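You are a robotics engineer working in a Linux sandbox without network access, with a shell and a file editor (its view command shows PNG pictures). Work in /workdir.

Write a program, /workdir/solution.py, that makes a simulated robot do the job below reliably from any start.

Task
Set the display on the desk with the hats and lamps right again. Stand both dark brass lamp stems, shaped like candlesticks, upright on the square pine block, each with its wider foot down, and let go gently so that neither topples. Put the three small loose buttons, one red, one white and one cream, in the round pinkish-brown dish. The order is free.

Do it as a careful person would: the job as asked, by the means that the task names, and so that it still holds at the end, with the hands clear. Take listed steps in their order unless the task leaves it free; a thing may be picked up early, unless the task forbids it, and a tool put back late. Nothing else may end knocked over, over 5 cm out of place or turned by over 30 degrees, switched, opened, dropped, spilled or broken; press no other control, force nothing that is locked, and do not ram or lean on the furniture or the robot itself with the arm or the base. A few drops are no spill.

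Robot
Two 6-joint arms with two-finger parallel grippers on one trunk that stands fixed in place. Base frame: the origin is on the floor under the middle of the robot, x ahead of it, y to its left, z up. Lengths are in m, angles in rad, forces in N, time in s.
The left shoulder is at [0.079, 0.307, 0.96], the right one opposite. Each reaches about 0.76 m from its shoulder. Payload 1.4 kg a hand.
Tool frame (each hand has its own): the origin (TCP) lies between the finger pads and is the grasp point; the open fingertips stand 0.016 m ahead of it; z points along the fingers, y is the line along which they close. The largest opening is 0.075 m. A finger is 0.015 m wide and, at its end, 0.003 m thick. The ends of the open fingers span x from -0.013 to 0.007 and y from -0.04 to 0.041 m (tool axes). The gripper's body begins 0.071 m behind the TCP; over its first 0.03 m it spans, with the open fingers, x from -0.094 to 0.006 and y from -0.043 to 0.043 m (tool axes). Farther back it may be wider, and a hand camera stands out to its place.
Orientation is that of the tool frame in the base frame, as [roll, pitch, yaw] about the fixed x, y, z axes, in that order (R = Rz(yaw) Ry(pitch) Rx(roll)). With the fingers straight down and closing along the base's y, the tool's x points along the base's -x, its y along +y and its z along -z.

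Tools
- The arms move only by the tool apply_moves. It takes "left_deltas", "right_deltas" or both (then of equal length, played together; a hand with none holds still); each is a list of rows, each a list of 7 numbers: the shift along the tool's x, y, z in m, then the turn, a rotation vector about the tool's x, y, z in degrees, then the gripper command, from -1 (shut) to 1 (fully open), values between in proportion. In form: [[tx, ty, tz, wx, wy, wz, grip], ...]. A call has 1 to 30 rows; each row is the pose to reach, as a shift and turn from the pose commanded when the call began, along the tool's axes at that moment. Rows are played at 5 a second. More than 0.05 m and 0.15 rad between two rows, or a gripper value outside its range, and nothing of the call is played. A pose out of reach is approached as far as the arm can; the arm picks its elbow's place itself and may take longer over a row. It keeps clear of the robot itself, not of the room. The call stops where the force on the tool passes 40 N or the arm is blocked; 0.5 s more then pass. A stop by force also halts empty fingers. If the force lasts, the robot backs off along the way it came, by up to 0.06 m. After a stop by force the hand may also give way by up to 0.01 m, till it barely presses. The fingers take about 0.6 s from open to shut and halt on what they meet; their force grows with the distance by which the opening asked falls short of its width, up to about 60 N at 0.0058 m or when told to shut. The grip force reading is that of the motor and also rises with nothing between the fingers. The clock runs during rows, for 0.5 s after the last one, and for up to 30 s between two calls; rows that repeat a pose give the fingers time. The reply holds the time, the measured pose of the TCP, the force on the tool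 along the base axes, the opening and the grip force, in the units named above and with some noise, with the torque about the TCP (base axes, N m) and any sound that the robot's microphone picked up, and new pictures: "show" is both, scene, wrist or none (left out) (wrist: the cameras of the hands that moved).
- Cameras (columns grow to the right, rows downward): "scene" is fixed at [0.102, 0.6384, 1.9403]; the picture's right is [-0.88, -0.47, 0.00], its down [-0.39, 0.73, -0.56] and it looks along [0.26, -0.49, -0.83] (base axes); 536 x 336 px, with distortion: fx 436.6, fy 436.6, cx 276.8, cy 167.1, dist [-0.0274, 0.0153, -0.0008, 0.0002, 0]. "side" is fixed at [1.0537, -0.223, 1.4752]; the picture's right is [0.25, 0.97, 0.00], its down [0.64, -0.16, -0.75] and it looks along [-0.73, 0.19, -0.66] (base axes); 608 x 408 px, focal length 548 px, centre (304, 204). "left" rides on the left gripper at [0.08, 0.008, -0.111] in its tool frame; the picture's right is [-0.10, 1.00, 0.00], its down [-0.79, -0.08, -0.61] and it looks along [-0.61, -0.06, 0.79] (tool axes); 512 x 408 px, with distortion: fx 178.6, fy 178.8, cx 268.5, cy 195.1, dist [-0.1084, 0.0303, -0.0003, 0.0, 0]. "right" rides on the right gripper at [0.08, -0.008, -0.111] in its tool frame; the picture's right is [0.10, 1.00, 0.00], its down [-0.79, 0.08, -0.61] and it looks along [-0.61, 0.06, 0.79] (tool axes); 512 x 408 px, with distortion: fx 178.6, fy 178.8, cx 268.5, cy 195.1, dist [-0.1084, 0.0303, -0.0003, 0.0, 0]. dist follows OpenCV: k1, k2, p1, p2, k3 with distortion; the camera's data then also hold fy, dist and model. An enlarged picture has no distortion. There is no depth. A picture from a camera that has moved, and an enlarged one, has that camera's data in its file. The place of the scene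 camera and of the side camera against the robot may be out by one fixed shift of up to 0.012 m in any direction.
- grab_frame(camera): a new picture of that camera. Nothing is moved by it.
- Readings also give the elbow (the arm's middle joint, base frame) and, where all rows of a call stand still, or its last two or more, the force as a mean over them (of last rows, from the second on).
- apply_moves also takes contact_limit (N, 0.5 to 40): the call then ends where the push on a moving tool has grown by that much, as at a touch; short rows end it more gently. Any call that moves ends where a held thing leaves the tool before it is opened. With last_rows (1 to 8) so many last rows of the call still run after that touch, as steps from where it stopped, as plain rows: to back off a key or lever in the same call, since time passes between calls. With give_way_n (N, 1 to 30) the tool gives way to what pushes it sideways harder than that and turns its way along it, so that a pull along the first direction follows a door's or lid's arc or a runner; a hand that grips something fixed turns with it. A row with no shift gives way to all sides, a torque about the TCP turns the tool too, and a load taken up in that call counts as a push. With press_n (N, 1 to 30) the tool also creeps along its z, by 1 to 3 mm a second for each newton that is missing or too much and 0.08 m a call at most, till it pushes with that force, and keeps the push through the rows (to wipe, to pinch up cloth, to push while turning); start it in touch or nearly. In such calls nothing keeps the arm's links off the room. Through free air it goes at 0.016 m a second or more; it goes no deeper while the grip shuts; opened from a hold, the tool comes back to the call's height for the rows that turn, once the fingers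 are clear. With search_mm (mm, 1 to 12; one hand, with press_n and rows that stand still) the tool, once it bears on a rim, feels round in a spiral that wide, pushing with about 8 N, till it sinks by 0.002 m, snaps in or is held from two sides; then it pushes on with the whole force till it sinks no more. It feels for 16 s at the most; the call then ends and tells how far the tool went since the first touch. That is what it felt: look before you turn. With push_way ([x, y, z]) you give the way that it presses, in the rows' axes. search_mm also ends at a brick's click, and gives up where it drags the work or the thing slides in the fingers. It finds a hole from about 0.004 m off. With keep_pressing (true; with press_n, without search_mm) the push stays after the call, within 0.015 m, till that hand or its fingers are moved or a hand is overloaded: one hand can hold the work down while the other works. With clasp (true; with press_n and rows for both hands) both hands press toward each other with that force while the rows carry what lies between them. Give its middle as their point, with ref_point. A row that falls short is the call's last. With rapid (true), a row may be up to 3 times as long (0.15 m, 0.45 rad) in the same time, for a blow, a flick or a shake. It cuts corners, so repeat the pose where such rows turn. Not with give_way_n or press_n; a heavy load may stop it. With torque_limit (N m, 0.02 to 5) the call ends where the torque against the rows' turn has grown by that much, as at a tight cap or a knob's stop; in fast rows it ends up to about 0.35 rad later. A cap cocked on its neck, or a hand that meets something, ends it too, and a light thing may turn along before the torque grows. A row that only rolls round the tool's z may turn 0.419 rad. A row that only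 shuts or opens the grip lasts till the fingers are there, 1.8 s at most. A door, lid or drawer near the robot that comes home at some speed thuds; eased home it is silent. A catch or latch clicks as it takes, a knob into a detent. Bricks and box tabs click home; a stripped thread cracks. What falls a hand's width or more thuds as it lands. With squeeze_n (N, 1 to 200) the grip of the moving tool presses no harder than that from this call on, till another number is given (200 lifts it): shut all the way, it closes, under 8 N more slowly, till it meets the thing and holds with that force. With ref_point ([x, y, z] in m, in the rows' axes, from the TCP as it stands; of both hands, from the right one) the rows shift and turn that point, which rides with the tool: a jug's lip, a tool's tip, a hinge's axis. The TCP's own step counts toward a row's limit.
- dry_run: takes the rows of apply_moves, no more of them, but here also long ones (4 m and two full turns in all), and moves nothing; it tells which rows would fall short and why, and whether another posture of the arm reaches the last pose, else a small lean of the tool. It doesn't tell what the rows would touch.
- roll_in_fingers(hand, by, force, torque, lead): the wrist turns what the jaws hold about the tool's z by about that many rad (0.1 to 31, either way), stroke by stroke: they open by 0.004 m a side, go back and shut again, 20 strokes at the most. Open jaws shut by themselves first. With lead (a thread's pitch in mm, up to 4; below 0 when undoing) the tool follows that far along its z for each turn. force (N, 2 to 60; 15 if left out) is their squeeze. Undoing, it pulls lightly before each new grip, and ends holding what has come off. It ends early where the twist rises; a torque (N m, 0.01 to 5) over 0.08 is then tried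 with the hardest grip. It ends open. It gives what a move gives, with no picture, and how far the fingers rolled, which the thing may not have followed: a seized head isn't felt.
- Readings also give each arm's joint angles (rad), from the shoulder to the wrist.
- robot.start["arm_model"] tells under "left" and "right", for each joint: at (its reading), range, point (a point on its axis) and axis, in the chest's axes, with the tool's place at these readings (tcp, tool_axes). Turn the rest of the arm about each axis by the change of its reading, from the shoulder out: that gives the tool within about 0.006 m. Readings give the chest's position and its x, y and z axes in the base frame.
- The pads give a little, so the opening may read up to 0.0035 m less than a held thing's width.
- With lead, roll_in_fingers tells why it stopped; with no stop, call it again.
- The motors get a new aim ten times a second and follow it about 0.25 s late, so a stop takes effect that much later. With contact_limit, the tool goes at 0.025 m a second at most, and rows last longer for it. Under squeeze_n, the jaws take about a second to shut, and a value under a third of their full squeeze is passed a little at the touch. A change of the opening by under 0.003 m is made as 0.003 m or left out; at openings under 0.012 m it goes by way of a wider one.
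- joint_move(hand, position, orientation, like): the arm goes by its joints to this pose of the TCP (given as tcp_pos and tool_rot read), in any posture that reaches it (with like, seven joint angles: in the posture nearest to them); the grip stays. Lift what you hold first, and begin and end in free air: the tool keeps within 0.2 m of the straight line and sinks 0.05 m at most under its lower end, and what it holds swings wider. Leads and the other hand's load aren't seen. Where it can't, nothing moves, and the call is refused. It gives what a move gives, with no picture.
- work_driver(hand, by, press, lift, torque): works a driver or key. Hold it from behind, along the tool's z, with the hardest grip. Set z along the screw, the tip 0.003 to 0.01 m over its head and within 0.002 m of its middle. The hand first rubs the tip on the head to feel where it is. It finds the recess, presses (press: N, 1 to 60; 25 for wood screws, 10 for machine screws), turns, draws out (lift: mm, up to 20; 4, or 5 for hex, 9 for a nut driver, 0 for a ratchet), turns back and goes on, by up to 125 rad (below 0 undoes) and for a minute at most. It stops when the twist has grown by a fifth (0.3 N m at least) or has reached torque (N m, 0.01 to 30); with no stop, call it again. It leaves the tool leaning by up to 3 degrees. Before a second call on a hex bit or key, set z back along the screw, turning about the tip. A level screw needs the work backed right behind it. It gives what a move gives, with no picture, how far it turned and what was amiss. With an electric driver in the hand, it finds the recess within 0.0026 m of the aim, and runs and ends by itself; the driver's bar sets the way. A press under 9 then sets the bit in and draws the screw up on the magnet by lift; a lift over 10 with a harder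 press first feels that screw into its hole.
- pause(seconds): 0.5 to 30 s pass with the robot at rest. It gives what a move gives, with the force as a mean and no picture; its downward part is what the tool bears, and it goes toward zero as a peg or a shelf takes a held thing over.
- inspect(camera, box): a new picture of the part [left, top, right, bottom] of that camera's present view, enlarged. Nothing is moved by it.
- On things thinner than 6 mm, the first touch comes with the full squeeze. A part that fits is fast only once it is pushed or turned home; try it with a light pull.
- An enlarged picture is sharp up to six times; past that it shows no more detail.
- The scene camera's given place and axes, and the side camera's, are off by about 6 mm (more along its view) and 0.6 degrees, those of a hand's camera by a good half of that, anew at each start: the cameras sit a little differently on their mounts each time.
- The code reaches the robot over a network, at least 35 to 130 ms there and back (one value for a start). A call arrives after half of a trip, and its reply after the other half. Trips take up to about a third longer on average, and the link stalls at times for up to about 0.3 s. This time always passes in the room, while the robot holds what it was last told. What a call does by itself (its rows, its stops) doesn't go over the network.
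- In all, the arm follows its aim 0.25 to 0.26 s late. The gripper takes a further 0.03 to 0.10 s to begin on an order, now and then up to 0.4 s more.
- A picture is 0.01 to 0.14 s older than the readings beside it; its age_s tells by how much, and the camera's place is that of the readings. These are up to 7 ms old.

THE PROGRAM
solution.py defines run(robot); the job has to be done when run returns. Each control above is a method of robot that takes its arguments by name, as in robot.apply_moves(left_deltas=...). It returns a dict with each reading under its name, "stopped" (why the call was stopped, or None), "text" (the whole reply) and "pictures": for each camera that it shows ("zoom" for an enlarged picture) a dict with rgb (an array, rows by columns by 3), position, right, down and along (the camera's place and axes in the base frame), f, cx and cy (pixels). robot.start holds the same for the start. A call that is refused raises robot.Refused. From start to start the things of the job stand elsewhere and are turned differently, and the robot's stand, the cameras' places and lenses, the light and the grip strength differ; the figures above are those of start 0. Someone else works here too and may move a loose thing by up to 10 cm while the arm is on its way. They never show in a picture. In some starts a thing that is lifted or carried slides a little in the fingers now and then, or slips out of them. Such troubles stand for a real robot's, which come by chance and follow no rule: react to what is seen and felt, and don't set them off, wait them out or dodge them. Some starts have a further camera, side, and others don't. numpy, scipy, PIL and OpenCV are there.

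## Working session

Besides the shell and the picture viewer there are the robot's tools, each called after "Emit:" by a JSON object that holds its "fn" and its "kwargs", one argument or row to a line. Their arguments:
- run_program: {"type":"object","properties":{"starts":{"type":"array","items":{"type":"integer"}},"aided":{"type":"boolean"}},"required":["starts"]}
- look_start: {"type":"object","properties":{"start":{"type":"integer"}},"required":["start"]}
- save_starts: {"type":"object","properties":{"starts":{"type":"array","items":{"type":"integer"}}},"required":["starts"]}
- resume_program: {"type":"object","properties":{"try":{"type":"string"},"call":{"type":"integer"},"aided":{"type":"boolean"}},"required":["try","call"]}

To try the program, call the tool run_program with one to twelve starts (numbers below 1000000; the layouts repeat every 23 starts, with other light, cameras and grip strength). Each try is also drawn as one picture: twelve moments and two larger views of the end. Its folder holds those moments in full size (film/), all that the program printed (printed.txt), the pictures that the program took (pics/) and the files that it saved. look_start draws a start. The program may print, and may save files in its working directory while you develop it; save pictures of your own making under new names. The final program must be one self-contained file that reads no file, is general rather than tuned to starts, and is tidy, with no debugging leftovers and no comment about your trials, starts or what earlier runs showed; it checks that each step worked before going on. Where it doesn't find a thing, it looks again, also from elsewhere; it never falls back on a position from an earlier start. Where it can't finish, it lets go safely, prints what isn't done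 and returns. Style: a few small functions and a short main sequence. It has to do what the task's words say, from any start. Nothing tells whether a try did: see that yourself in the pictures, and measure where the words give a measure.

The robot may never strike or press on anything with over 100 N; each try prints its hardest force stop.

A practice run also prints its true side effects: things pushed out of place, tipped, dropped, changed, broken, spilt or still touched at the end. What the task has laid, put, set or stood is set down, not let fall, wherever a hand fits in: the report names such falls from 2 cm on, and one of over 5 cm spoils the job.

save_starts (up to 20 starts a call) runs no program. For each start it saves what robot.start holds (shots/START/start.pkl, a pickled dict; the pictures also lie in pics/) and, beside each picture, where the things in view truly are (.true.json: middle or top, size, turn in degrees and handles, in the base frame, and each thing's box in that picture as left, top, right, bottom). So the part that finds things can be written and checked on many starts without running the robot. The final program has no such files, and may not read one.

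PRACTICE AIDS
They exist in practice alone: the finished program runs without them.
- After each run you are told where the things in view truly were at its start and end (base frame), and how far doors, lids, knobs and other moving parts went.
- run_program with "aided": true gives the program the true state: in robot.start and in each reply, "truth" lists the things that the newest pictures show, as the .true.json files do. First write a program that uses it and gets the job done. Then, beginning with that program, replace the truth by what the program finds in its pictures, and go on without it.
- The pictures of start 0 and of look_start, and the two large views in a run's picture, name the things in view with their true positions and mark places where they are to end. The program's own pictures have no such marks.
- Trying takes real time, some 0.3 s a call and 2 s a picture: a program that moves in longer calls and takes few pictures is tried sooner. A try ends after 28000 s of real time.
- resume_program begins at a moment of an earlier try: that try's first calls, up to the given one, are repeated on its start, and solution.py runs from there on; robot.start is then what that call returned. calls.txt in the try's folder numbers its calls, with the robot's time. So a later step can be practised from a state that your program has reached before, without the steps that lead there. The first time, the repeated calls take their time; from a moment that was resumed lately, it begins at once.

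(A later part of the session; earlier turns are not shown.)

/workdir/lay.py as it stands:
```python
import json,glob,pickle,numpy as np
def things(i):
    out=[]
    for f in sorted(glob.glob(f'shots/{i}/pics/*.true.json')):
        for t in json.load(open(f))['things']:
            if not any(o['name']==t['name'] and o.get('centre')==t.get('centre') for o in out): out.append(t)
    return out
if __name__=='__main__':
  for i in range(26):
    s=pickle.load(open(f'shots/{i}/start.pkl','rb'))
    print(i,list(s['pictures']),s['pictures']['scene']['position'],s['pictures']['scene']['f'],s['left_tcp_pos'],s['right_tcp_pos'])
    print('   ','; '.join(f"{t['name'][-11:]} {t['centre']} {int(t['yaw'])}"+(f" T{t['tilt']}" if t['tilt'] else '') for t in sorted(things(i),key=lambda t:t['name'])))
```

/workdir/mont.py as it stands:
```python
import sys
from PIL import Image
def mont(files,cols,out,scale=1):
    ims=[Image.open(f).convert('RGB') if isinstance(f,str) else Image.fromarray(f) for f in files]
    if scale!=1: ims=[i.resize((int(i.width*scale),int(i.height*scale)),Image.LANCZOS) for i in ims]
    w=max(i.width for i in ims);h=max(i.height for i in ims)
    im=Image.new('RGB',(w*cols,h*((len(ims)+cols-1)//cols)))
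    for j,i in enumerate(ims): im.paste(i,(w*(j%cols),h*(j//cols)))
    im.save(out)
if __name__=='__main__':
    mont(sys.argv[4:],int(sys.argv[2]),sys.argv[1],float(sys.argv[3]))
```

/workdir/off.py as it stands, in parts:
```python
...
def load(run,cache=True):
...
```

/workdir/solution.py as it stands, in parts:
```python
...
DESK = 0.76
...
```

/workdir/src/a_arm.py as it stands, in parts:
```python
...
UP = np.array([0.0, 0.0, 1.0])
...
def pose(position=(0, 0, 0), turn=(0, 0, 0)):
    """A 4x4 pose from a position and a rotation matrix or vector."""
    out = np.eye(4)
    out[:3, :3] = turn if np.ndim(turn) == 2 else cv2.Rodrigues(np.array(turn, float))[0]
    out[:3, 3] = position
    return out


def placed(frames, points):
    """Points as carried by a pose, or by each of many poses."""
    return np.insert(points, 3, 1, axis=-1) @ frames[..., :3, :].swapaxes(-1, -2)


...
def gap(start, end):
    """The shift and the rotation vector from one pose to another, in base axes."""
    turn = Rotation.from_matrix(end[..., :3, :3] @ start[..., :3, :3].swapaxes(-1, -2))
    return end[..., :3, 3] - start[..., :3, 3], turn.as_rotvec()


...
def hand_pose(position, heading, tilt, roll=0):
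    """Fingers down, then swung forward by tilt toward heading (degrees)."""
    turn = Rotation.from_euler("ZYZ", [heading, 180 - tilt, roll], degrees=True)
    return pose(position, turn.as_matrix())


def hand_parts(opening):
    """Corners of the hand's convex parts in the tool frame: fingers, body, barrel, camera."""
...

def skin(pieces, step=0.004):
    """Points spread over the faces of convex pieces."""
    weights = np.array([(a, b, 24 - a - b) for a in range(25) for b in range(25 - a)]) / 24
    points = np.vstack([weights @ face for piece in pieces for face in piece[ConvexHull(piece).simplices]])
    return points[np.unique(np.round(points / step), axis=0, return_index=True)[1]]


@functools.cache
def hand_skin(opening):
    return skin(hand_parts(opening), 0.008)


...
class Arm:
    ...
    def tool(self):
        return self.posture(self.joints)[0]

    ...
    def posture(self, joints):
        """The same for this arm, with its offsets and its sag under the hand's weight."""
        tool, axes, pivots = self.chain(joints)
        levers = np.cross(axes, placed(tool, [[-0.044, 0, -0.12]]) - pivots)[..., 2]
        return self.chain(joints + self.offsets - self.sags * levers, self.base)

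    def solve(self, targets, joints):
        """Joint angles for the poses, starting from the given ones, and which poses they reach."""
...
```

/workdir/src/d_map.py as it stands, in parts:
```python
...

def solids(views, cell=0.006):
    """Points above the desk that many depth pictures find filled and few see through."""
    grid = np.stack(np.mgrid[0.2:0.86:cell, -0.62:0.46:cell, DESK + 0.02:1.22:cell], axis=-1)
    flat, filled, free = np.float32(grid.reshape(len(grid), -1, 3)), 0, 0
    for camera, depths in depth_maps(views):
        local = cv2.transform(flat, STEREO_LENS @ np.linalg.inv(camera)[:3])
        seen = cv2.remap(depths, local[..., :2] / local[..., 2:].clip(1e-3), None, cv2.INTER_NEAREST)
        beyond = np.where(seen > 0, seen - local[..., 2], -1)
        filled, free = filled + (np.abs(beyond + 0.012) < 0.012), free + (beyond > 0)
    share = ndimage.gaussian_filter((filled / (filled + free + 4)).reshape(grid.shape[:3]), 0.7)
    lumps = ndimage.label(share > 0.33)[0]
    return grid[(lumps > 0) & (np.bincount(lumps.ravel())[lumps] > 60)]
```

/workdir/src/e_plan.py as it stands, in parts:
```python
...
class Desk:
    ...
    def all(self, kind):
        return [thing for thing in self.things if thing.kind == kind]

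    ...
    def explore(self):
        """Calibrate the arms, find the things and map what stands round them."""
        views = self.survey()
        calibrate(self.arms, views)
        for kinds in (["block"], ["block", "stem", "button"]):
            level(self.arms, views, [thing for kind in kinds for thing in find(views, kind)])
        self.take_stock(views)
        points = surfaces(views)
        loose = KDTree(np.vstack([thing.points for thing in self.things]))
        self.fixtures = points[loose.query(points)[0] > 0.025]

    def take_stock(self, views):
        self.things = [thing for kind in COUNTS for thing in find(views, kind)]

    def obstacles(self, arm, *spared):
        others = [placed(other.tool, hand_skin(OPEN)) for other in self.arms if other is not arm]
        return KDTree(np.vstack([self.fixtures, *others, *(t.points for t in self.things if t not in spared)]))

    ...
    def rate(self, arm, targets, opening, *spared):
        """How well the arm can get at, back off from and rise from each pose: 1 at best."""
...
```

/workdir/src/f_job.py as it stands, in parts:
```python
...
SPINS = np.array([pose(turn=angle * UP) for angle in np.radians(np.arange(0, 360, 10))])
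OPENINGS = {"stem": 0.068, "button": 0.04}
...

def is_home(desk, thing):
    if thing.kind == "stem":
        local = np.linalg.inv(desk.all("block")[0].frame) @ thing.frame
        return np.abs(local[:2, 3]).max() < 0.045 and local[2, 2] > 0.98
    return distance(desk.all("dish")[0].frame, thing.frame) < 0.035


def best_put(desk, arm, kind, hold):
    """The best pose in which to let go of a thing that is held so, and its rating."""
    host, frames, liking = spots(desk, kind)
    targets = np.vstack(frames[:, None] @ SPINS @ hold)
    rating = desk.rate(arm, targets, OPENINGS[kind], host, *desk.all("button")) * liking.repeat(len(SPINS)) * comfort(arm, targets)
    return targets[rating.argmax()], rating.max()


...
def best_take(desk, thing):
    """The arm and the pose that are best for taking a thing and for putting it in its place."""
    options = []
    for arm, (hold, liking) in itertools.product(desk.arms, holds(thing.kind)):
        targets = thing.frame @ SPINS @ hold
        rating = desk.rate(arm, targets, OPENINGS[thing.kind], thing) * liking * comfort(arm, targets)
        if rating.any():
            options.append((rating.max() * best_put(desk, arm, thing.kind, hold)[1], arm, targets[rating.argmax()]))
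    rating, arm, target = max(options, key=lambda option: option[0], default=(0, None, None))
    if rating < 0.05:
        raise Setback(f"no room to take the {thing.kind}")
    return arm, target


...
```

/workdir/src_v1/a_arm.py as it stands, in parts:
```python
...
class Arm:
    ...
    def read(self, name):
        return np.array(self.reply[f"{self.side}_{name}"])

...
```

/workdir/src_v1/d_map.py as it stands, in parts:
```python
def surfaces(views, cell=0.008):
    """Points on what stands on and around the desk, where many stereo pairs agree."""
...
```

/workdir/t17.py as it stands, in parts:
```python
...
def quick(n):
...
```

```bash
cd /workdir
cat > t18.py <<'E'
from t17 import *
from lay import things
o=[]
for i in range(23):
    T=things(i)+(things(i+23) if i<17 else []); hat=[t['centre'] for t in T if 'cloche' in t['name']]
    if not hat: print(i,'nohat'); continue
    b=max(((np.array(t['centre'][:2])-hat[0][:2])@[[-.707,.707],[-.707,-.707]] for t in T if 'button' in t['name']),key=lambda p:p[0]-.3*max(0,-.08-p[1]))
    o.append((round(b[0]*1000),round(b[1]*1000),i))
print(sorted(o)[::-1])
for n in (0,15,1,14,7,11):
    d=quick(n); b=min(d.all('button'),key=lambda t:t.frame[1,3]); d.things=[t for t in d.things if t.kind in('dish','block')]; arm=d.arms[0]; tree=d.obstacles(arm); o=f'{n}: '
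    for leans,op in (((0,),.036),((-5,5),.036),((-10,10),.036),((-40,-30,-20,20,30,40),0)):
        W=list(itertools.product(range(0,360,5 if op else 10),range(-40,50,5 if op else 10),leans))
        tg=np.array([pose(b.frame[:3,3],np.radians([0,0,h]))@pose(turn=np.radians([l,0,0]))@hand_pose([0,0,0],0,t)@pose([-np.clip(t / 3000, -0.006, 0.006) + 0.001, 0, -0.016]) for h,t,l in W])
        j,ok=arm.solve(tg,arm.rest); r=np.zeros(len(W)); P=placed(tg[ok],hand_skin(op))
        r[ok]=tree.query(P,distance_upper_bound=.04)[0].min(1).clip(0,.04)*(P[:,hand_skin(op)[:,2]<-.04,2].min(1)>DESK-.005)
        o+=f'{r.max()*1000:.0f} {W[r.argmax()]} | '
    print(o,flush=True)
E
OMP_NUM_THREADS=1 python t18.py
```

```text
14 nohat
19 nohat
[(158, -79, 18), (157, -76, 15), (155, -57, 0), (153, -43, 10), (153, -69, 1), (153, -149, 22), (152, -81, 16), (151, -70, 11), (150, -160, 5), (148, -116, 12), (146, -161, 4), (141, -59, 6), (141, -110, 13), (140, -61, 2), (140, -74, 7), (139, -60, 20), (137, -89, 3), (131, -66, 17), (129, -6, 8), (129, -164, 21), (90, -144, 9)]
0: 17 (95, -40, 0) | 17 (95, -30, 5) | 15 (105, -20, 10) | 19 (30, 0, -40) | 
15: 18 (105, -40, 0) | 24 (110, -35, 5) | 19 (110, -20, 10) | 24 (0, 40, -40) | 
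1: 23 (85, -40, 0) | 31 (110, -40, 5) | 38 (110, -40, 10) | 34 (340, 40, -40) | 
14: 10 (110, -40, 0) | 22 (115, -40, 5) | 22 (120, -40, 10) | 21 (340, 40, -40) | 
7: 13 (115, -20, 0) | 18 (110, -15, 5) | 24 (110, -10, 10) | 34 (340, 40, -30) | 
11: 32 (90, -40, 0) | 32 (90, -40, 5) | 32 (95, -30, 10) | 25 (110, -20, 20) | 
```

```bash
cd /workdir; python - <<'E'
s=open('src/a_arm.py').read()
a=s.index('def skin'); b=s.index('@functools')
s=s[:a]+'''def skin(pieces, step=0.004):
    """Points spread over the corners, edges and faces of convex pieces."""
    weights = sorted(((a, b, 24 - a - b) for a in range(25) for b in range(25 - a)), key=np.count_nonzero)
    faces = np.vstack([piece[ConvexHull(piece).simplices] for piece in pieces])
    points = np.einsum("wc,fcx->wfx", weights, faces).reshape(-1, 3) / 24
    return points[np.unique(np.round(points / step), axis=0, return_index=True)[1]]


'''+s[b:]
s=s.replace("skin(hand_parts(opening), 0.008)","skin(hand_parts(opening), 0.012)")
open('src/a_arm.py','w').write(s)
s=open('src/d_map.py').read()
s=s.replace('def solids(views, cell=0.006):\n    """Points above the desk that many depth pictures find filled and few see through."""','def fixtures(views, things, cell=0.006):\n    """Points, apart from these things, that many depth pictures find filled and few see through."""')
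s=s.replace('''    lumps = ndimage.label(share > 0.33)[0]
    return grid[(lumps > 0) & (np.bincount(lumps.ravel())[lumps] > 60)]''','''    solid = share > 0.35
    solid[solid] = KDTree(np.vstack([thing.points for thing in things])).query(grid[solid])[0] > 0.022
    lumps = ndimage.label(solid)[0]
    return grid[solid & (np.bincount(lumps.ravel())[lumps] > 150)]''')
open('src/d_map.py','w').write(s)
s=open('src/e_plan.py').read()
a=s.index('        points = surfaces(views)'); b=s.index('\n    def take_stock')
s=s[:a]+'        self.fixtures = fixtures(views, self.things)\n'+s[b:]
open('src/e_plan.py','w').write(s)
s=open('src/f_job.py').read()
a=s.index('SPINS ='); b=s.index('def is_home')
s=s[:a]+'''OPENINGS = {"stem": 0.068, "button": 0.038}
GRIP_HEIGHT, GRIP_TILT, GRIP_TILTS = 0.071, 50, (50, 60, 70, 80)


def spins(step):
    return np.array([pose(turn=angle * UP) for angle in np.radians(np.arange(0, 360, step))])


def holds(kind):
    """Poses of the hand on a thing, each to be spun round it, and how much each is liked."""
    if kind == "stem":
        return [(hand_pose([0, 0, GRIP_HEIGHT], 0, sign * tilt), 1 - abs(tilt - GRIP_TILT) / 150)
                for tilt in GRIP_TILTS for sign in (1, -1)]
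    return [(pose(turn=[lean, 0, 0]) @ hand_pose([0, 0, 0], 0, tilt) @ pose([0.001 - tilt / 7000, 0, -0.016]),
             1 - (tilt / 90) ** 2 - 1.5 * abs(lean)) for tilt in range(-40, 50, 10) for lean in (0, -0.08, 0.08)]


def spots(desk, kind):
    """The thing that takes this kind, and the poses on it with how much each is liked."""
    if kind == "stem":
        host, = desk.all("block")
        frames = np.vstack(host.frame @ spins(90)[:, None] @ pose([0.028, 0.028, 0.035]) @ spins(10))
        return host, frames, 1 + 2 * (frames[:, 0, 3] - frames[:, 0, 3].max())
    host, = desk.all("dish")
    third = spins(120)[sum(is_home(desk, button) for button in desk.all("button"))]
    tips = [pose([0, 0, 0.008 * abs(tip)], [0, tip, 0]) for tip in (-0.7, -0.35, 0, 0.35)]
    frames = np.vstack(host.frame @ third @ pose([0.013, 0, 0.01]) @ spins(10)[:, None] @ tips)
    return host, frames, frames[:, 2, 2] ** 0.5


'''+s[b:]
s=s.replace("targets = np.vstack(frames[:, None] @ SPINS @ hold)","targets = frames @ hold").replace("liking.repeat(len(SPINS))","liking").replace("thing.frame @ SPINS @ hold","thing.frame @ spins(5) @ hold")
s=s.replace('''        if rating.any():
            options.append((rating.max() * best_put(desk, arm, thing.kind, hold)[1], arm, targets[rating.argmax()]))
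    rating, arm, target = max(options, key=lambda option: option[0], default=(0, None, None))''','''        if thing.kind == "stem" and rating.any():
            rating *= best_put(desk, arm, thing.kind, hold)[1]
        options.append((rating.max(), arm, hold, targets[rating.argmax()]))
    rating, arm, hold, target = max(options, key=lambda option: option[0])''').replace("    return arm, target\n","    thing.frame = target @ np.linalg.inv(hold)\n    return arm, target\n")
open('src/f_job.py','w').write(s)
E
cat > dev.py <<'E'


# ================= development wrapper
import pickle, sys, time, traceback
np.set_printoptions(precision=1, suppress=True, linewidth=220)
_log = open('log.txt', 'w'); _calls = []; _desk = []; _snaps = []
def note(*a): print(*a, file=_log, flush=True)
def _ht(T):
    y=T[:3,1];h=np.arctan2(-y[0],y[1]);f=np.array([np.cos(h),np.sin(h),0])
    return f"h{np.degrees(h):.0f} t{np.degrees(np.arctan2(T[:3,2]@f,-T[2,2])):.1f} l{np.degrees(y[2]):.1f}"
class Rec:
    def __init__(s, r): s.r = r; s.start = r.start; s.Refused = r.Refused
    def __getattr__(s, name):
        def call(**k):
            rep = getattr(s.r, name)(**k); _calls.append((name, k, rep))
            st = [f.name for f in traceback.extract_stack()[:-1] if f.name not in ('play','follow','w','run','<module>')][-2:]
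            if name == 'dry_run' or 'survey' in [f.name for f in traceback.extract_stack()] and not rep['stopped']: return rep
            side = k.get('camera') or k.get('hand') or ('left' if 'left_deltas' in k else 'right')
            arm = [a for a in _desk[0].arms if a.side == side][0]
            if name == 'apply_moves':
                T = arm.posture(np.array(rep[side + '_joint angles']))[0]
                note(len(_calls), f"{rep['clock']:.0f}s", '/'.join(st), side[0], len(k[side + '_deltas']), T[:3, 3] * 1000, _ht(T), f"w{rep[side+'_grip_width']*1000:.1f} g{rep[side+'_grip_force']:.0f}", np.round(rep[side + '_contact_force']).astype(int), rep['stopped'] or '')
            elif rep.get('truth'):
                c = [t for t in rep['truth'] if 'stem' in t['name'] or 'button' in t['name']]
                if c:
                    t = min(c, key=lambda t: np.linalg.norm(t['centre'] - arm.tool[:3, 3])); note(len(_calls), '     true', t['name'][-10:], np.array(t['centre']) * 1000, 'tilt', t['tilt'])
            return rep
        return call
def _wrap(name, show, owner=None):
    f = getattr(owner, name) if owner else globals()[name]
    def w(*a, **k):
        t = time.time(); out = f(*a, **k); msg = show(a, out)
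        if msg is not None: note('  ', name, msg, f'({time.time()-t:.0f}s)')
        return out
    setattr(owner, name, w) if owner else globals().__setitem__(name, w)
def _snap(d):
    _snaps.append(dict(n=len(_calls), fixtures=d.fixtures, things=[(t.kind, t.frame) for t in d.things], arms=[(a.errors, a.base) for a in d.arms]))
_wrap('__init__', lambda a, o: _desk.append(a[0]), Desk)
_wrap('calibrate', lambda a, o: o)
_wrap('take_stock', lambda a, o: _snap(a[0]) or '; '.join(f"{t.kind} {t.frame[:3,3]*1000} up{t.frame[2,2]:.2f} m{t.merit:.2f}" for t in a[0].things), Desk)
_wrap('best_take', lambda a, o: _snap(a[0]) or f"{a[1].kind} {o[0].side} {o[1][:3,3]*1000} {_ht(o[1])} rate {a[0].rate(o[0], o[1][None], OPENINGS[a[1].kind], a[1])[0]:.2f}")
_wrap('fitted', lambda a, o: f"{a[1]} shift {(o[0]-a[2])[:3,3]*1000} turn {np.degrees(gap(a[2],o[0])[1])} m{o[1]:.2f}" if len(a[0]) < 3 else None)
_wrap('reach', lambda a, o: f"miss {gap(a[1],a[0].tool)[0]*1000} {np.degrees(gap(a[1],a[0].tool)[1])}", Arm)
_run = run
def run(robot):
    t = time.time()
    try: _run(Rec(robot))
    except Exception: print(traceback.format_exc()[-700:])
    _snap(_desk[0]); note('real', time.time() - t)
    pickle.dump((robot.start, _calls, _snaps), open('log.pkl', 'wb'))
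E
cat > build.sh <<'E'
cat src/*.py > solution.py; [ "$1" = final ] || cat dev.py $1 >> solution.py; python -c "import solution"
E
sh build.sh
```

```text
(no output)
```

Emit:
{"fn": "run_program", "kwargs": {
  "starts": [3],
  "aided": true
}}

```text
start 3: the program ran to its end; ended at 323 s after 201 calls; force stops 0; side effects: none; picture: runs/007_start3/film.png
truly, at the start (base frame, m): tarnished brass stem middle [0.562, 0.142, 0.832], turned 121.0 degrees; pine lamp plinth middle [0.456, -0.003, 0.777], turned -135.0 degrees; tarnished brass stem middle [0.441, -0.246, 0.832], turned 112.0 degrees; red button middle [0.503, -0.276, 0.762], turned -32.0 degrees; pin dish middle [0.49, -0.132, 0.772], turned -135.0 degrees; white button middle [0.519, -0.331, 0.762], turned 34.0 degrees; cream button middle [0.565, -0.184, 0.762], turned 45.0 degrees; needle book middle [0.368, -0.127, 0.767], turned -125.0 degrees; sketch pad middle [0.347, -0.643, 0.959], turned -127.0 degrees; black felt cloche middle [0.679, -0.297, 0.835], turned -135.0 degrees; candle bulb middle [0.653, -0.073, 1.107], turned -135.0 degrees; tapered stone lamp middle [0.653, -0.073, 0.912], turned -135.0 degrees
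truly, at the end (base frame, m): tarnished brass stem middle [0.498, -0.005, 0.867], turned 102.0 degrees; pine lamp plinth middle [0.456, -0.003, 0.777], turned -135.0 degrees; tarnished brass stem middle [0.416, -0.007, 0.867], turned 161.0 degrees; red button middle [0.484, -0.143, 0.769], turned -44.0 degrees; pin dish middle [0.49, -0.133, 0.772], turned -137.0 degrees; white button middle [0.484, -0.122, 0.766], turned -101.0 degrees; cream button middle [0.506, -0.136, 0.766], turned 123.0 degrees; needle book middle [0.368, -0.127, 0.767], turned -125.0 degrees; sketch pad middle [0.347, -0.643, 0.959], turned -127.0 degrees; black felt cloche middle [0.679, -0.297, 0.835], turned -135.0 degrees; candle bulb middle [0.653, -0.073, 1.107], turned -135.0 degrees; tapered stone lamp middle [0.653, -0.073, 0.912], turned -135.0 degrees
truly, parts that move: desk drawer three slides from 0 (shut) to 287 (open) mm: 0 at the start, 0 to 0 on the way, 0 at the end
```

```bash
cd /workdir; cat runs/007_start3/printed.txt; head -150 runs/007_start3/log.txt | cut -c1-330; tail -1 runs/007_start3/log.txt
```

```text
   calibrate (np.float64(0.6488925348646432), 4824) (7s)
   take_stock block [468.4   4.9 761.1] up1.00 m0.67; dish [ 508.7 -122.6  757.1] up1.00 m0.70; stem [574.2 152.4 759.2] up1.00 m0.74; stem [ 458.  -239.4  759.8] up1.00 m0.63; button [ 581.9 -175.2  759.9] up1.00 m0.79; button [ 538.2 -321.   760.1] up1.00 m0.71; button [ 520.9 -265.5  759.8] up1.00 m0.60 (5s)
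   best_take stem left [574.2 152.4 830.2] h-15 t50.0 l0.0 rate 0.99 (4s)
49 104s take/travel r 4 [ 328.4 -274.4  993.3] h1 t4.7 l2.6 w74.9 g0 [-2  0 -1] 
50 105s take/grip l 3 [303.5 408.5 998.5] h-1 t2.2 l1.6 w67.8 g0 [-2 -1 -1] 
51 110s take/travel l 21 [515.3 167.1 886.2] h-15 t50.2 l-0.4 w67.8 g0 [0 1 2] 
52      true brass stem [562. 142. 832.] tilt 0
   fitted stem shift [-0.9  0.7  0. ] turn [0. 0. 0.] m0.75 (0s)
53 111s take/reach l 5 [541.4 161.2 851.3] h-15 t49.2 l-0.4 w67.8 g0 [-4  2  1] 
54 112s take/reach l 3 [555.7 156.8 847.4] h-15 t50.0 l-0.2 w67.8 g0 [-2  1  0] 
55 114s take/reach l 2 [556.7 157.7 842.5] h-15 t49.7 l-0.1 w67.8 g0 [-3  1  1] 
   reach miss [-1.7  0.6 -0.6] [-0.1  0.3  0.1] (6s)
56      true brass stem [562. 142. 832.] tilt 0
   fitted stem shift [0.6 1.9 0. ] turn [0. 0. 0.] m0.72 (0s)
57 115s take/reach l 3 [568.9 154.4 835.6] h-15 t49.9 l-0.0 w67.8 g0 [-4  1  1] 
58 116s take/reach l 2 [574.7 153.7 833.4] h-15 t50.3 l0.2 w67.8 g0 [-1  0  1] 
   reach miss [ 0.9 -1.3  1.1] [ 0.1 -0.4 -0.1] (3s)
59      true brass stem [562. 142. 832.] tilt 0
60 118s take/grip l 3 [575.8 155.4 833.6] h-15 t50.4 l0.3 w34.6 g35 [-3  1  1] 
61      true brass stem [562. 142. 833.] tilt 0
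62 120s take/reach l 4 [565.4 158.3 835.3] h-15 t46.9 l0.3 w34.6 g34 [ 0  0 -4] 
63 121s take/reach l 4 [569.2 156.5 856.5] h-15 t48.4 l0.2 w34.6 g35 [ 0 -1 -4] 
64 122s take/reach l 2 [570.6 156.  864.6] h-15 t49.3 l0.0 w34.6 g35 [ 0  0 -4] 
   reach miss [-3.2  1.  -5.7] [0.2 0.7 0.2] (8s)
65 126s put/travel l 11 [511.3  10.1 917.5] h-34 t50.9 l1.2 w34.6 g35 [-1  1 -2] 
66      true brass stem [494.   3. 916.] tilt 2
   fitted block shift [ 1.2 -0.9  0. ] turn [0. 0. 0.] m0.82 (0s)
67 127s put/reach l 4 [514.8   4.8 895.8] h-34 t51.2 l1.1 w34.6 g35 [0 1 0] 
68 128s put/reach l 3 [513.2   3.6 880.9] h-34 t50.8 l0.5 w34.6 g35 [0 0 0] 
69 129s put/reach l 2 [510.8   5.2 872.4] h-34 t50.3 l0.3 w34.6 g35 [ 0  0 -1] 
   reach miss [-0.3  0.8 -1.1] [ 0.   0.  -0.1] (8s)
70      true brass stem [494.  -3. 871.] tilt 1
71 131s put/press_down l 6 [513.1   2.5 868. ] h-34 t51.1 l0.3 w34.6 g34 [1 0 2] 
72      true brass stem [497.  -5. 868.] tilt 0
73 134s put/grip l 8 [517.2  -0.4 872.3] h-34 t52.8 l0.2 w67.8 g0 [-1  2 -1] 
74      true brass stem [498.  -5. 867.] tilt 0
75 136s put/reach l 7 [480.8  23.3 904.8] h-34 t51.8 l0.2 w67.8 g0 [ 4 -2 -1] 
76 137s put/reach l 3 [466.6  34.3 918. ] h-34 t50.6 l0.2 w67.8 g0 [ 4 -2 -1] 
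   reach miss [ 6.7 -4.4 -3.6] [-0.2 -0.1 -0. ] (4s)
77      true brass stem [498.  -5. 867.] tilt 0
   best_take stem left [ 458.  -239.4  830.8] h-75 t50.0 l0.0 rate 0.95 (3s)
78 142s take/travel r 4 [ 330.5 -273.9  993.5] h1 t5.2 l2.6 w74.9 g0 [ 0 -2  0] 
79 143s take/grip l 3 [466.6  34.3 918. ] h-34 t50.6 l0.2 w67.8 g0 [ 3 -2  0] 
80 150s take/travel l 26 [ 438.  -179.7  888. ] h-75 t50.3 l0.1 w67.8 g0 [-6  6 -1] 
81      true brass stem [ 441. -246.  832.] tilt 0
   fitted stem shift [3.7 0.3 0. ] turn [0. 0. 0.] m0.71 (0s)
82 152s take/reach l 6 [ 457.6 -209.1  859.8] h-75 t50.5 l0.2 w67.8 g0 [-3  6  0] 
83 153s take/reach l 3 [ 456.4 -221.8  849. ] h-75 t50.0 l-0.0 w67.8 g0 [-6  6  0] 
84 154s take/reach l 2 [ 456.9 -224.3  842.4] h-75 t49.9 l-0.2 w67.8 g0 [-5  6  0] 
   reach miss [-0.8  0.  -1.3] [ 0.   0.2 -0.3] (6s)
85      true brass stem [ 441. -246.  832.] tilt 0
   fitted stem shift [-2.3 -2.2  0. ] turn [0. 0. 0.] m0.68 (0s)
86 155s take/reach l 3 [ 460.5 -236.1  837.5] h-75 t50.1 l-0.1 w67.8 g0 [-4  6  0] 
87 156s take/reach l 2 [ 460.3 -241.5  831.7] h-75 t50.1 l0.1 w67.8 g0 [-6  8  0] 
   reach miss [ 0.9 -0.2 -1.1] [-0.  -0.1  0.1] (3s)
88      true brass stem [ 441. -246.  832.] tilt 0
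89 158s take/grip l 3 [ 459.5 -241.6  831.5] h-75 t49.9 l0.0 w34.6 g35 [-5  7  0] 
90      true brass stem [ 441. -246.  833.] tilt 0
91 160s take/reach l 4 [ 455.6 -234.1  839.4] h-74 t46.9 l-1.2 w34.6 g34 [-4  4 -2] 
92 161s take/reach l 3 [ 455.6 -236.9  850.1] h-75 t47.8 l-0.8 w34.6 g35 [-1  2 -2] 
93 162s take/reach l 3 [ 458.7 -241.8  872.8] h-75 t50.2 l0.5 w34.6 g35 [-1  4 -1] 
   reach miss [-0.7 -0.5  2. ] [-0.  -0.5 -0.1] (7s)
94 167s put/travel l 18 [426.8   2.9 893.8] h-25 t48.2 l-0.5 w34.6 g35 [ 3 -4 -1] 
95      true brass stem [408.  -5. 893.] tilt 2
   fitted block shift [0.5 2.8 0. ] turn [0. 0. 0.] m0.77 (0s)
96 169s put/reach l 3 [431.6   2.3 890.5] h-24 t51.2 l-0.6 w34.6 g35 [ 0 -1  0] 
97 170s put/reach l 3 [430.6   5.4 874.2] h-24 t49.9 l-0.2 w34.6 g35 [-1  0  0] 
98 171s put/reach l 2 [430.4   6.2 870.3] h-24 t49.5 l0.0 w34.6 g34 [-1  0 -1] 
   reach miss [-0.4  0.3 -0.5] [0.2 0.4 0.1] (7s)
99      true brass stem [413.  -3. 870.] tilt 0
100 173s put/press_down l 6 [434.6   2.5 868.8] h-24 t51.0 l-0.5 w34.6 g35 [ 2 -2  1] 
101      true brass stem [417.  -6. 868.] tilt 1
102 175s put/grip l 8 [439.1  -0.6 873.6] h-23 t52.7 l-0.9 w67.5 g0 [-1  0  2] 
103      true brass stem [416.  -7. 867.] tilt 0
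104 177s put/reach l 7 [395.7  20.8 902.2] h-23 t50.3 l-0.1 w67.5 g0 [ 0  3 -1] 
105 178s put/reach l 3 [382.2  25.2 916.5] h-24 t50.5 l-0.3 w67.5 g0 [ 4 -2  0] 
   reach miss [ 7.4 -5.3 -2.9] [-0.5 -0.4 -0.1] (5s)
106      true brass stem [416.  -7. 867.] tilt 0
   best_take button right [ 579.1 -172.8  775.6] h-40 t20.0 l0.0 rate 0.98 (6s)
107 191s take/travel l 25 [298.5 409.  996.7] h-1 t1.3 l2.8 w67.5 g0 [-2 -2 -2] 
108 192s take/grip r 3 [ 331.9 -273.3  993.1] h1 t5.5 l2.6 w38.1 g0 [2 0 0] 
109 196s take/travel r 18 [ 557.2 -157.9  853.6] h-40 t19.7 l0.4 w38.1 g0 [2 0 2] 
110      true eam button [ 565. -184.  762.] tilt 0
   fitted button shift [3.2 3.  0. ] turn [0. 0. 0.] m0.94 (0s)
111 198s take/reach r 5 [ 572.1 -157.1  814.9] h-40 t20.1 l0.4 w38.1 g0 [1 1 1] 
112 199s take/reach r 3 [ 577.4 -164.9  800.8] h-40 t20.3 l0.4 w38.1 g0 [-2  1  1] 
113 200s take/reach r 2 [ 576.4 -165.5  793.1] h-40 t19.9 l-0.3 w38.1 g0 [-4 -2  1] 
   reach miss [-0.6 -0.1 -1.2] [-0.2  0.2  0. ] (5s)
114      true eam button [ 565. -184.  762.] tilt 0
   fitted button shift [ 2.6 -1.5  0. ] turn [0. 0. 0.] m0.94 (0s)
115 202s take/reach r 3 [ 579.5 -169.9  782.1] h-40 t19.6 l-0.9 w38.1 g0 [-4  0  1] 
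116 202s take/reach r 2 [ 588.2 -172.1  780.7] h-40 t20.9 l0.8 w38.1 g0 [-4 -1  1] 
117 203s take/reach r 2 [ 585.8 -171.9  774. ] h-40 t20.0 l-0.3 w38.1 g0 [5 2 3] 
118 204s take/reach r 2 [ 586.3 -172.   774.6] h-40 t20.1 l-0.0 w38.1 g0 [3 2 1] 
119 205s take/reach r 2 [ 584.9 -171.8  774.1] h-40 t20.0 l-0.1 w38.1 g1 [6 2 0] 
120 206s take/reach r 2 [ 585.6 -171.6  774.9] h-40 t20.0 l-0.0 w38.1 g0 [ 5  2 -1] 
121 207s take/reach r 2 [ 583.6 -172.1  774.5] h-40 t19.8 l-0.3 w38.1 g0 [ 4  0 -1] 
   reach miss [-1.2 -0.8 -3.1] [-0.1  0.3 -0.1] (10s)
122 209s take/press_down r 6 [ 581.8 -173.2  774.8] h-40 t20.0 l-0.1 w37.8 g0 [10  4  2] 
123      true eam button [ 565. -184.  762.] tilt 0
124 211s take/grip r 3 [ 582.2 -172.3  773.7] h-40 t20.1 l0.1 w20.5 g35 [0 0 4] 
125      true eam button [ 563. -186.  763.] tilt 0
126 212s take/reach r 4 [ 578.3 -173.2  784.3] h-40 t18.9 l-1.5 w20.5 g35 [ 9  2 -1] 
127 214s take/reach r 3 [ 584.6 -171.9  806.1] h-40 t19.5 l-0.5 w20.5 g35 [13  4 -2] 
128 215s take/reach r 2 [ 583.7 -171.5  816.1] h-40 t19.9 l0.2 w20.5 g35 [-1  0 -2] 
   reach miss [-1.1 -0.1  0.5] [ 0.2 -0.  -0.1] (7s)
129 221s put/travel r 19 [ 522.2 -125.2  833.5] h40 t21.0 l-0.6 w20.5 g35 [0 0 1] 
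130      true eam button [ 508. -132.  822.] tilt 1
   fitted dish shift [-0.2 -0.   0. ] turn [0. 0. 0.] m0.85 (0s)
131 222s put/reach r 4 [ 520.7 -125.6  800.7] h41 t20.8 l-0.1 w20.5 g35 [-3  0  1] 
132 223s put/reach r 2 [ 520.1 -127.9  789.1] h40 t20.3 l0.1 w20.5 g35 [0 1 2] 
133 224s put/reach r 2 [ 520.3 -128.4  783.8] h40 t20.4 l0.0 w20.5 g35 [0 1 2] 
   reach miss [ 1.2 -0.6  0. ] [ 0.2 -0.4 -0.1] (6s)
134      true eam button [ 506. -135.  772.] tilt 1
135 226s put/grip r 8 [ 518.  -128.3  781.3] h40 t19.9 l0.3 w38.1 g0 [2 1 2] 
136      true eam button [ 508. -136.  766.] tilt 0
137 228s put/reach r 6 [ 505.7 -141.7  823. ] h40 t19.3 l0.4 w38.1 g0 [ 4  2 -2] 
138 229s put/reach r 3 [ 501.3 -143.7  847.2] h41 t19.9 l0.2 w38.1 g0 [ 0  0 -1] 
   reach miss [ 3.1  2.  -8.8] [-0.   0.2  0.1] (4s)
139      true eam button [ 508. -136.  766.] tilt 0
   best_take button right [ 538.8 -318.8  776.4] h110 t-20.1 l4.6 rate 0.77 (5s)
140 236s take/travel l 4 [303.8 408.2 997.6] h-1 t1.7 l1.5 w67.5 g0 [-2 -1  0] 
141 237s take/grip r 3 [ 501.  -143.9  847.5] h41 t19.8 l0.3 w38.1 g0 [ 2  1 -1] 
142 243s take/travel r 21 [ 536.2 -288.4  860.7] h110 t-19.6 l3.3 w38.1 g0 [4 3 0] 
143      true red button [ 503. -276.  762.] tilt 0
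   fitted button shift [ 2.  -1.3  0. ] turn [0. 0. 0.] m0.93 (0s)
144 244s take/reach r 6 [ 540.  -305.7  816.2] h110 t-20.0 l3.9 w38.1 g0 [0 1 1] 
145 246s take/reach r 3 [ 539.6 -310.8  801. ] h110 t-20.0 l4.7 w38.1 g0 [-1  0  1] 
146 247s take/reach r 2 [ 540.6 -312.5  795.3] h110 t-20.0 l4.5 w38.1 g0 [0 0 2] 
   reach miss [0.7 0.6 0.2] [ 0.1 -0.1 -0.1] (5s)
147      true ite button [ 519. -331.  762.] tilt 0
   fitted button shift [ 0.2 -0.5  0. ] turn [0. 0. 0.] m0.98 (0s)
148 248s take/reach r 3 [ 541.  -318.3  783.4] h110 t-20.1 l4.6 w38.1 g0 [0 0 1] 
149 249s take/reach r 2 [ 540.9 -319.8  778.3] h110 t-20.1 l4.6 w38.1 g0 [1 0 1] 
   reach miss [-0.2  0.8 -0.2] [-0.1 -0.   0.3] (2s)
150 250s take/press_down r 6 [ 541.1 -320.8  774.8] h110 t-20.2 l4.5 w38.1 g0 [-1  2  4] 
151      true ite button [ 519. -331.  762.] tilt 0
152 252s take/grip r 3 [ 544.2 -321.3  774.7] h110 t-20.7 l3.7 w19.2 g33 [0 0 3] 
153      true ite button [ 523. -331.  763.] tilt 2
154 254s take/reach r 4 [ 532.8 -323.7  782.6] h110 t-20.0 l7.3 w19.2 g34 [-1  0 -1] 
155 255s take/reach r 3 [ 540.8 -322.1  807.5] h110 t-20.2 l5.1 w19.2 g34 [ 2 -1 -2] 
156 256s take/reach r 2 [ 541.5 -320.8  818.1] h110 t-20.2 l4.4 w19.2 g34 [ 5  2 -1] 
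   reach miss [ 0.4 -0.2  1.7] [-0.1 -0.2  0.1] (7s)
157 265s put/travel r 18 [ 505.  -215.9  889.9] h41 t-0.9 l-9.3 w19.2 g34 [ 3 -1  0] 
158 269s put/travel r 18 [ 496.8 -114.7  826.8] h-28 t-0.3 l3.7 w19.2 g34 [2 0 1] 
159      true ite button [ 483. -128.  813.] tilt 21
   fitted dish shift [2.5 0.6 0. ] turn [0. 0. 0.] m0.81 (0s)
160 270s put/reach r 4 [ 497.9 -111.5  799.6] h-29 t-0.5 l3.6 w19.2 g34 [-1 -1  1] 
161 271s put/reach r 2 [ 499.1 -111.1  792.3] h-29 t-0.3 l3.7 w19.2 g34 [-1 -2  1] 
162 272s put/reach r 2 [ 497.6 -111.8  785.1] h-29 t-0.7 l3.3 w19.2 g34 [-5 -2  1] 
real 609.4971029758453
```

View /workdir/runs/007_start3/film.png

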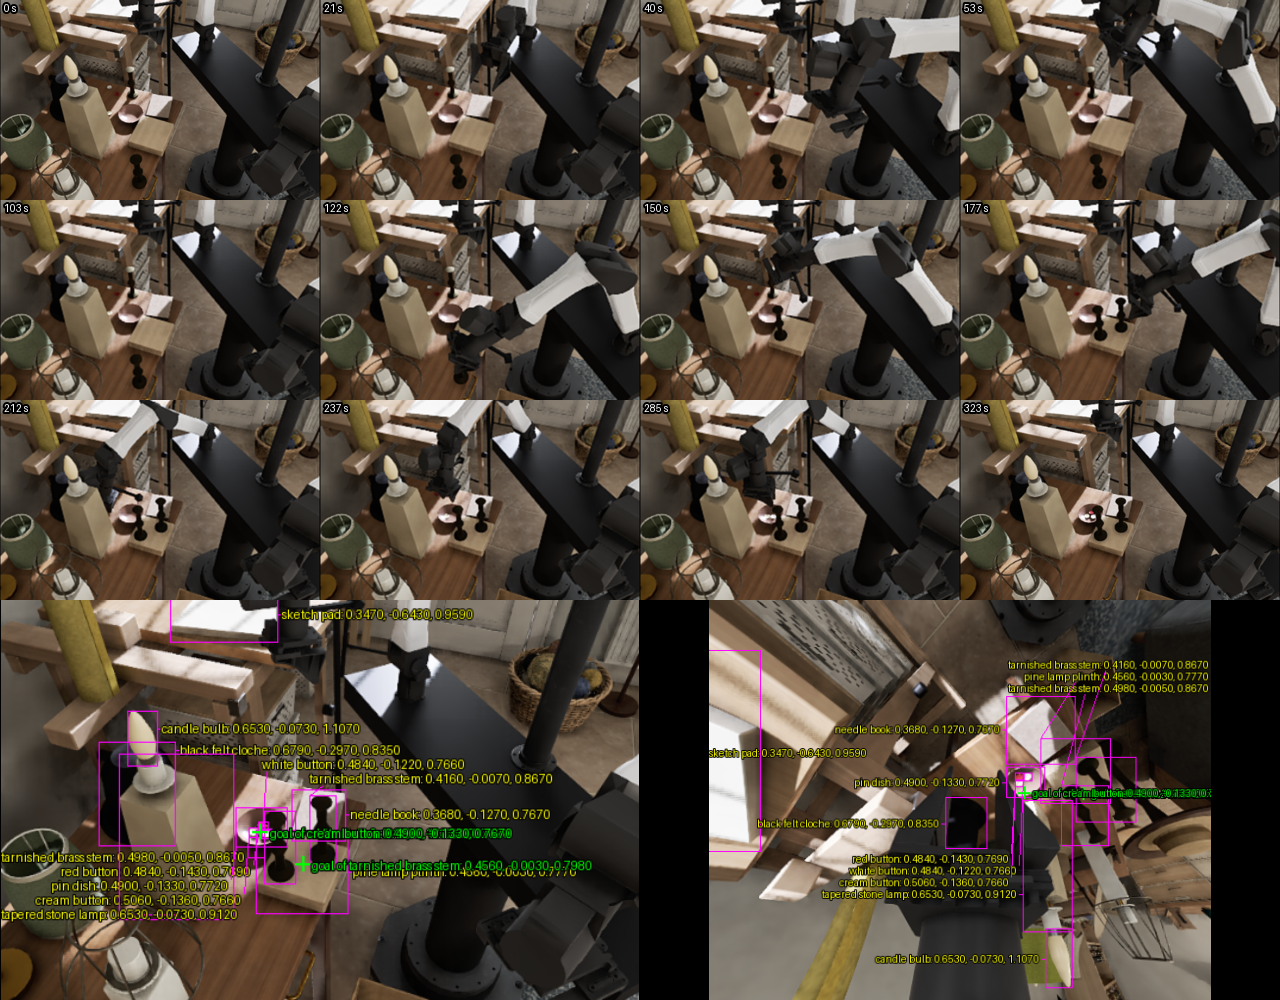

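```bash
cd /workdir
cat > pics.py <<'E'
import sys,pickle,numpy as np,cv2
from mont import mont
start,calls,snaps=pickle.load(open(sys.argv[1]+'/log.pkl','rb')); ims=[]
for n in map(int,sys.argv[2:]):
    for p in calls[n-1][2]['pictures'].values():
        im=cv2.resize(p['rgb'][::-1,::-1],(480,382),interpolation=cv2.INTER_AREA); cv2.putText(im,str(n),(5,20),0,.7,(0,255,0),2); ims.append(im)
mont(ims,3,'pics/m.png')
E
python pics.py runs/007_start3 52 56 61 66 77 95 139 159 196; grep -n "true" runs/007_start3/log.txt | tail -3
```

```text
191:193      true eam button [ 507. -134.  766.] tilt 0
193:195      true eam button [ 506. -136.  766.] tilt 0
198:199      true red button [ 484. -143.  769.] tilt 14
```

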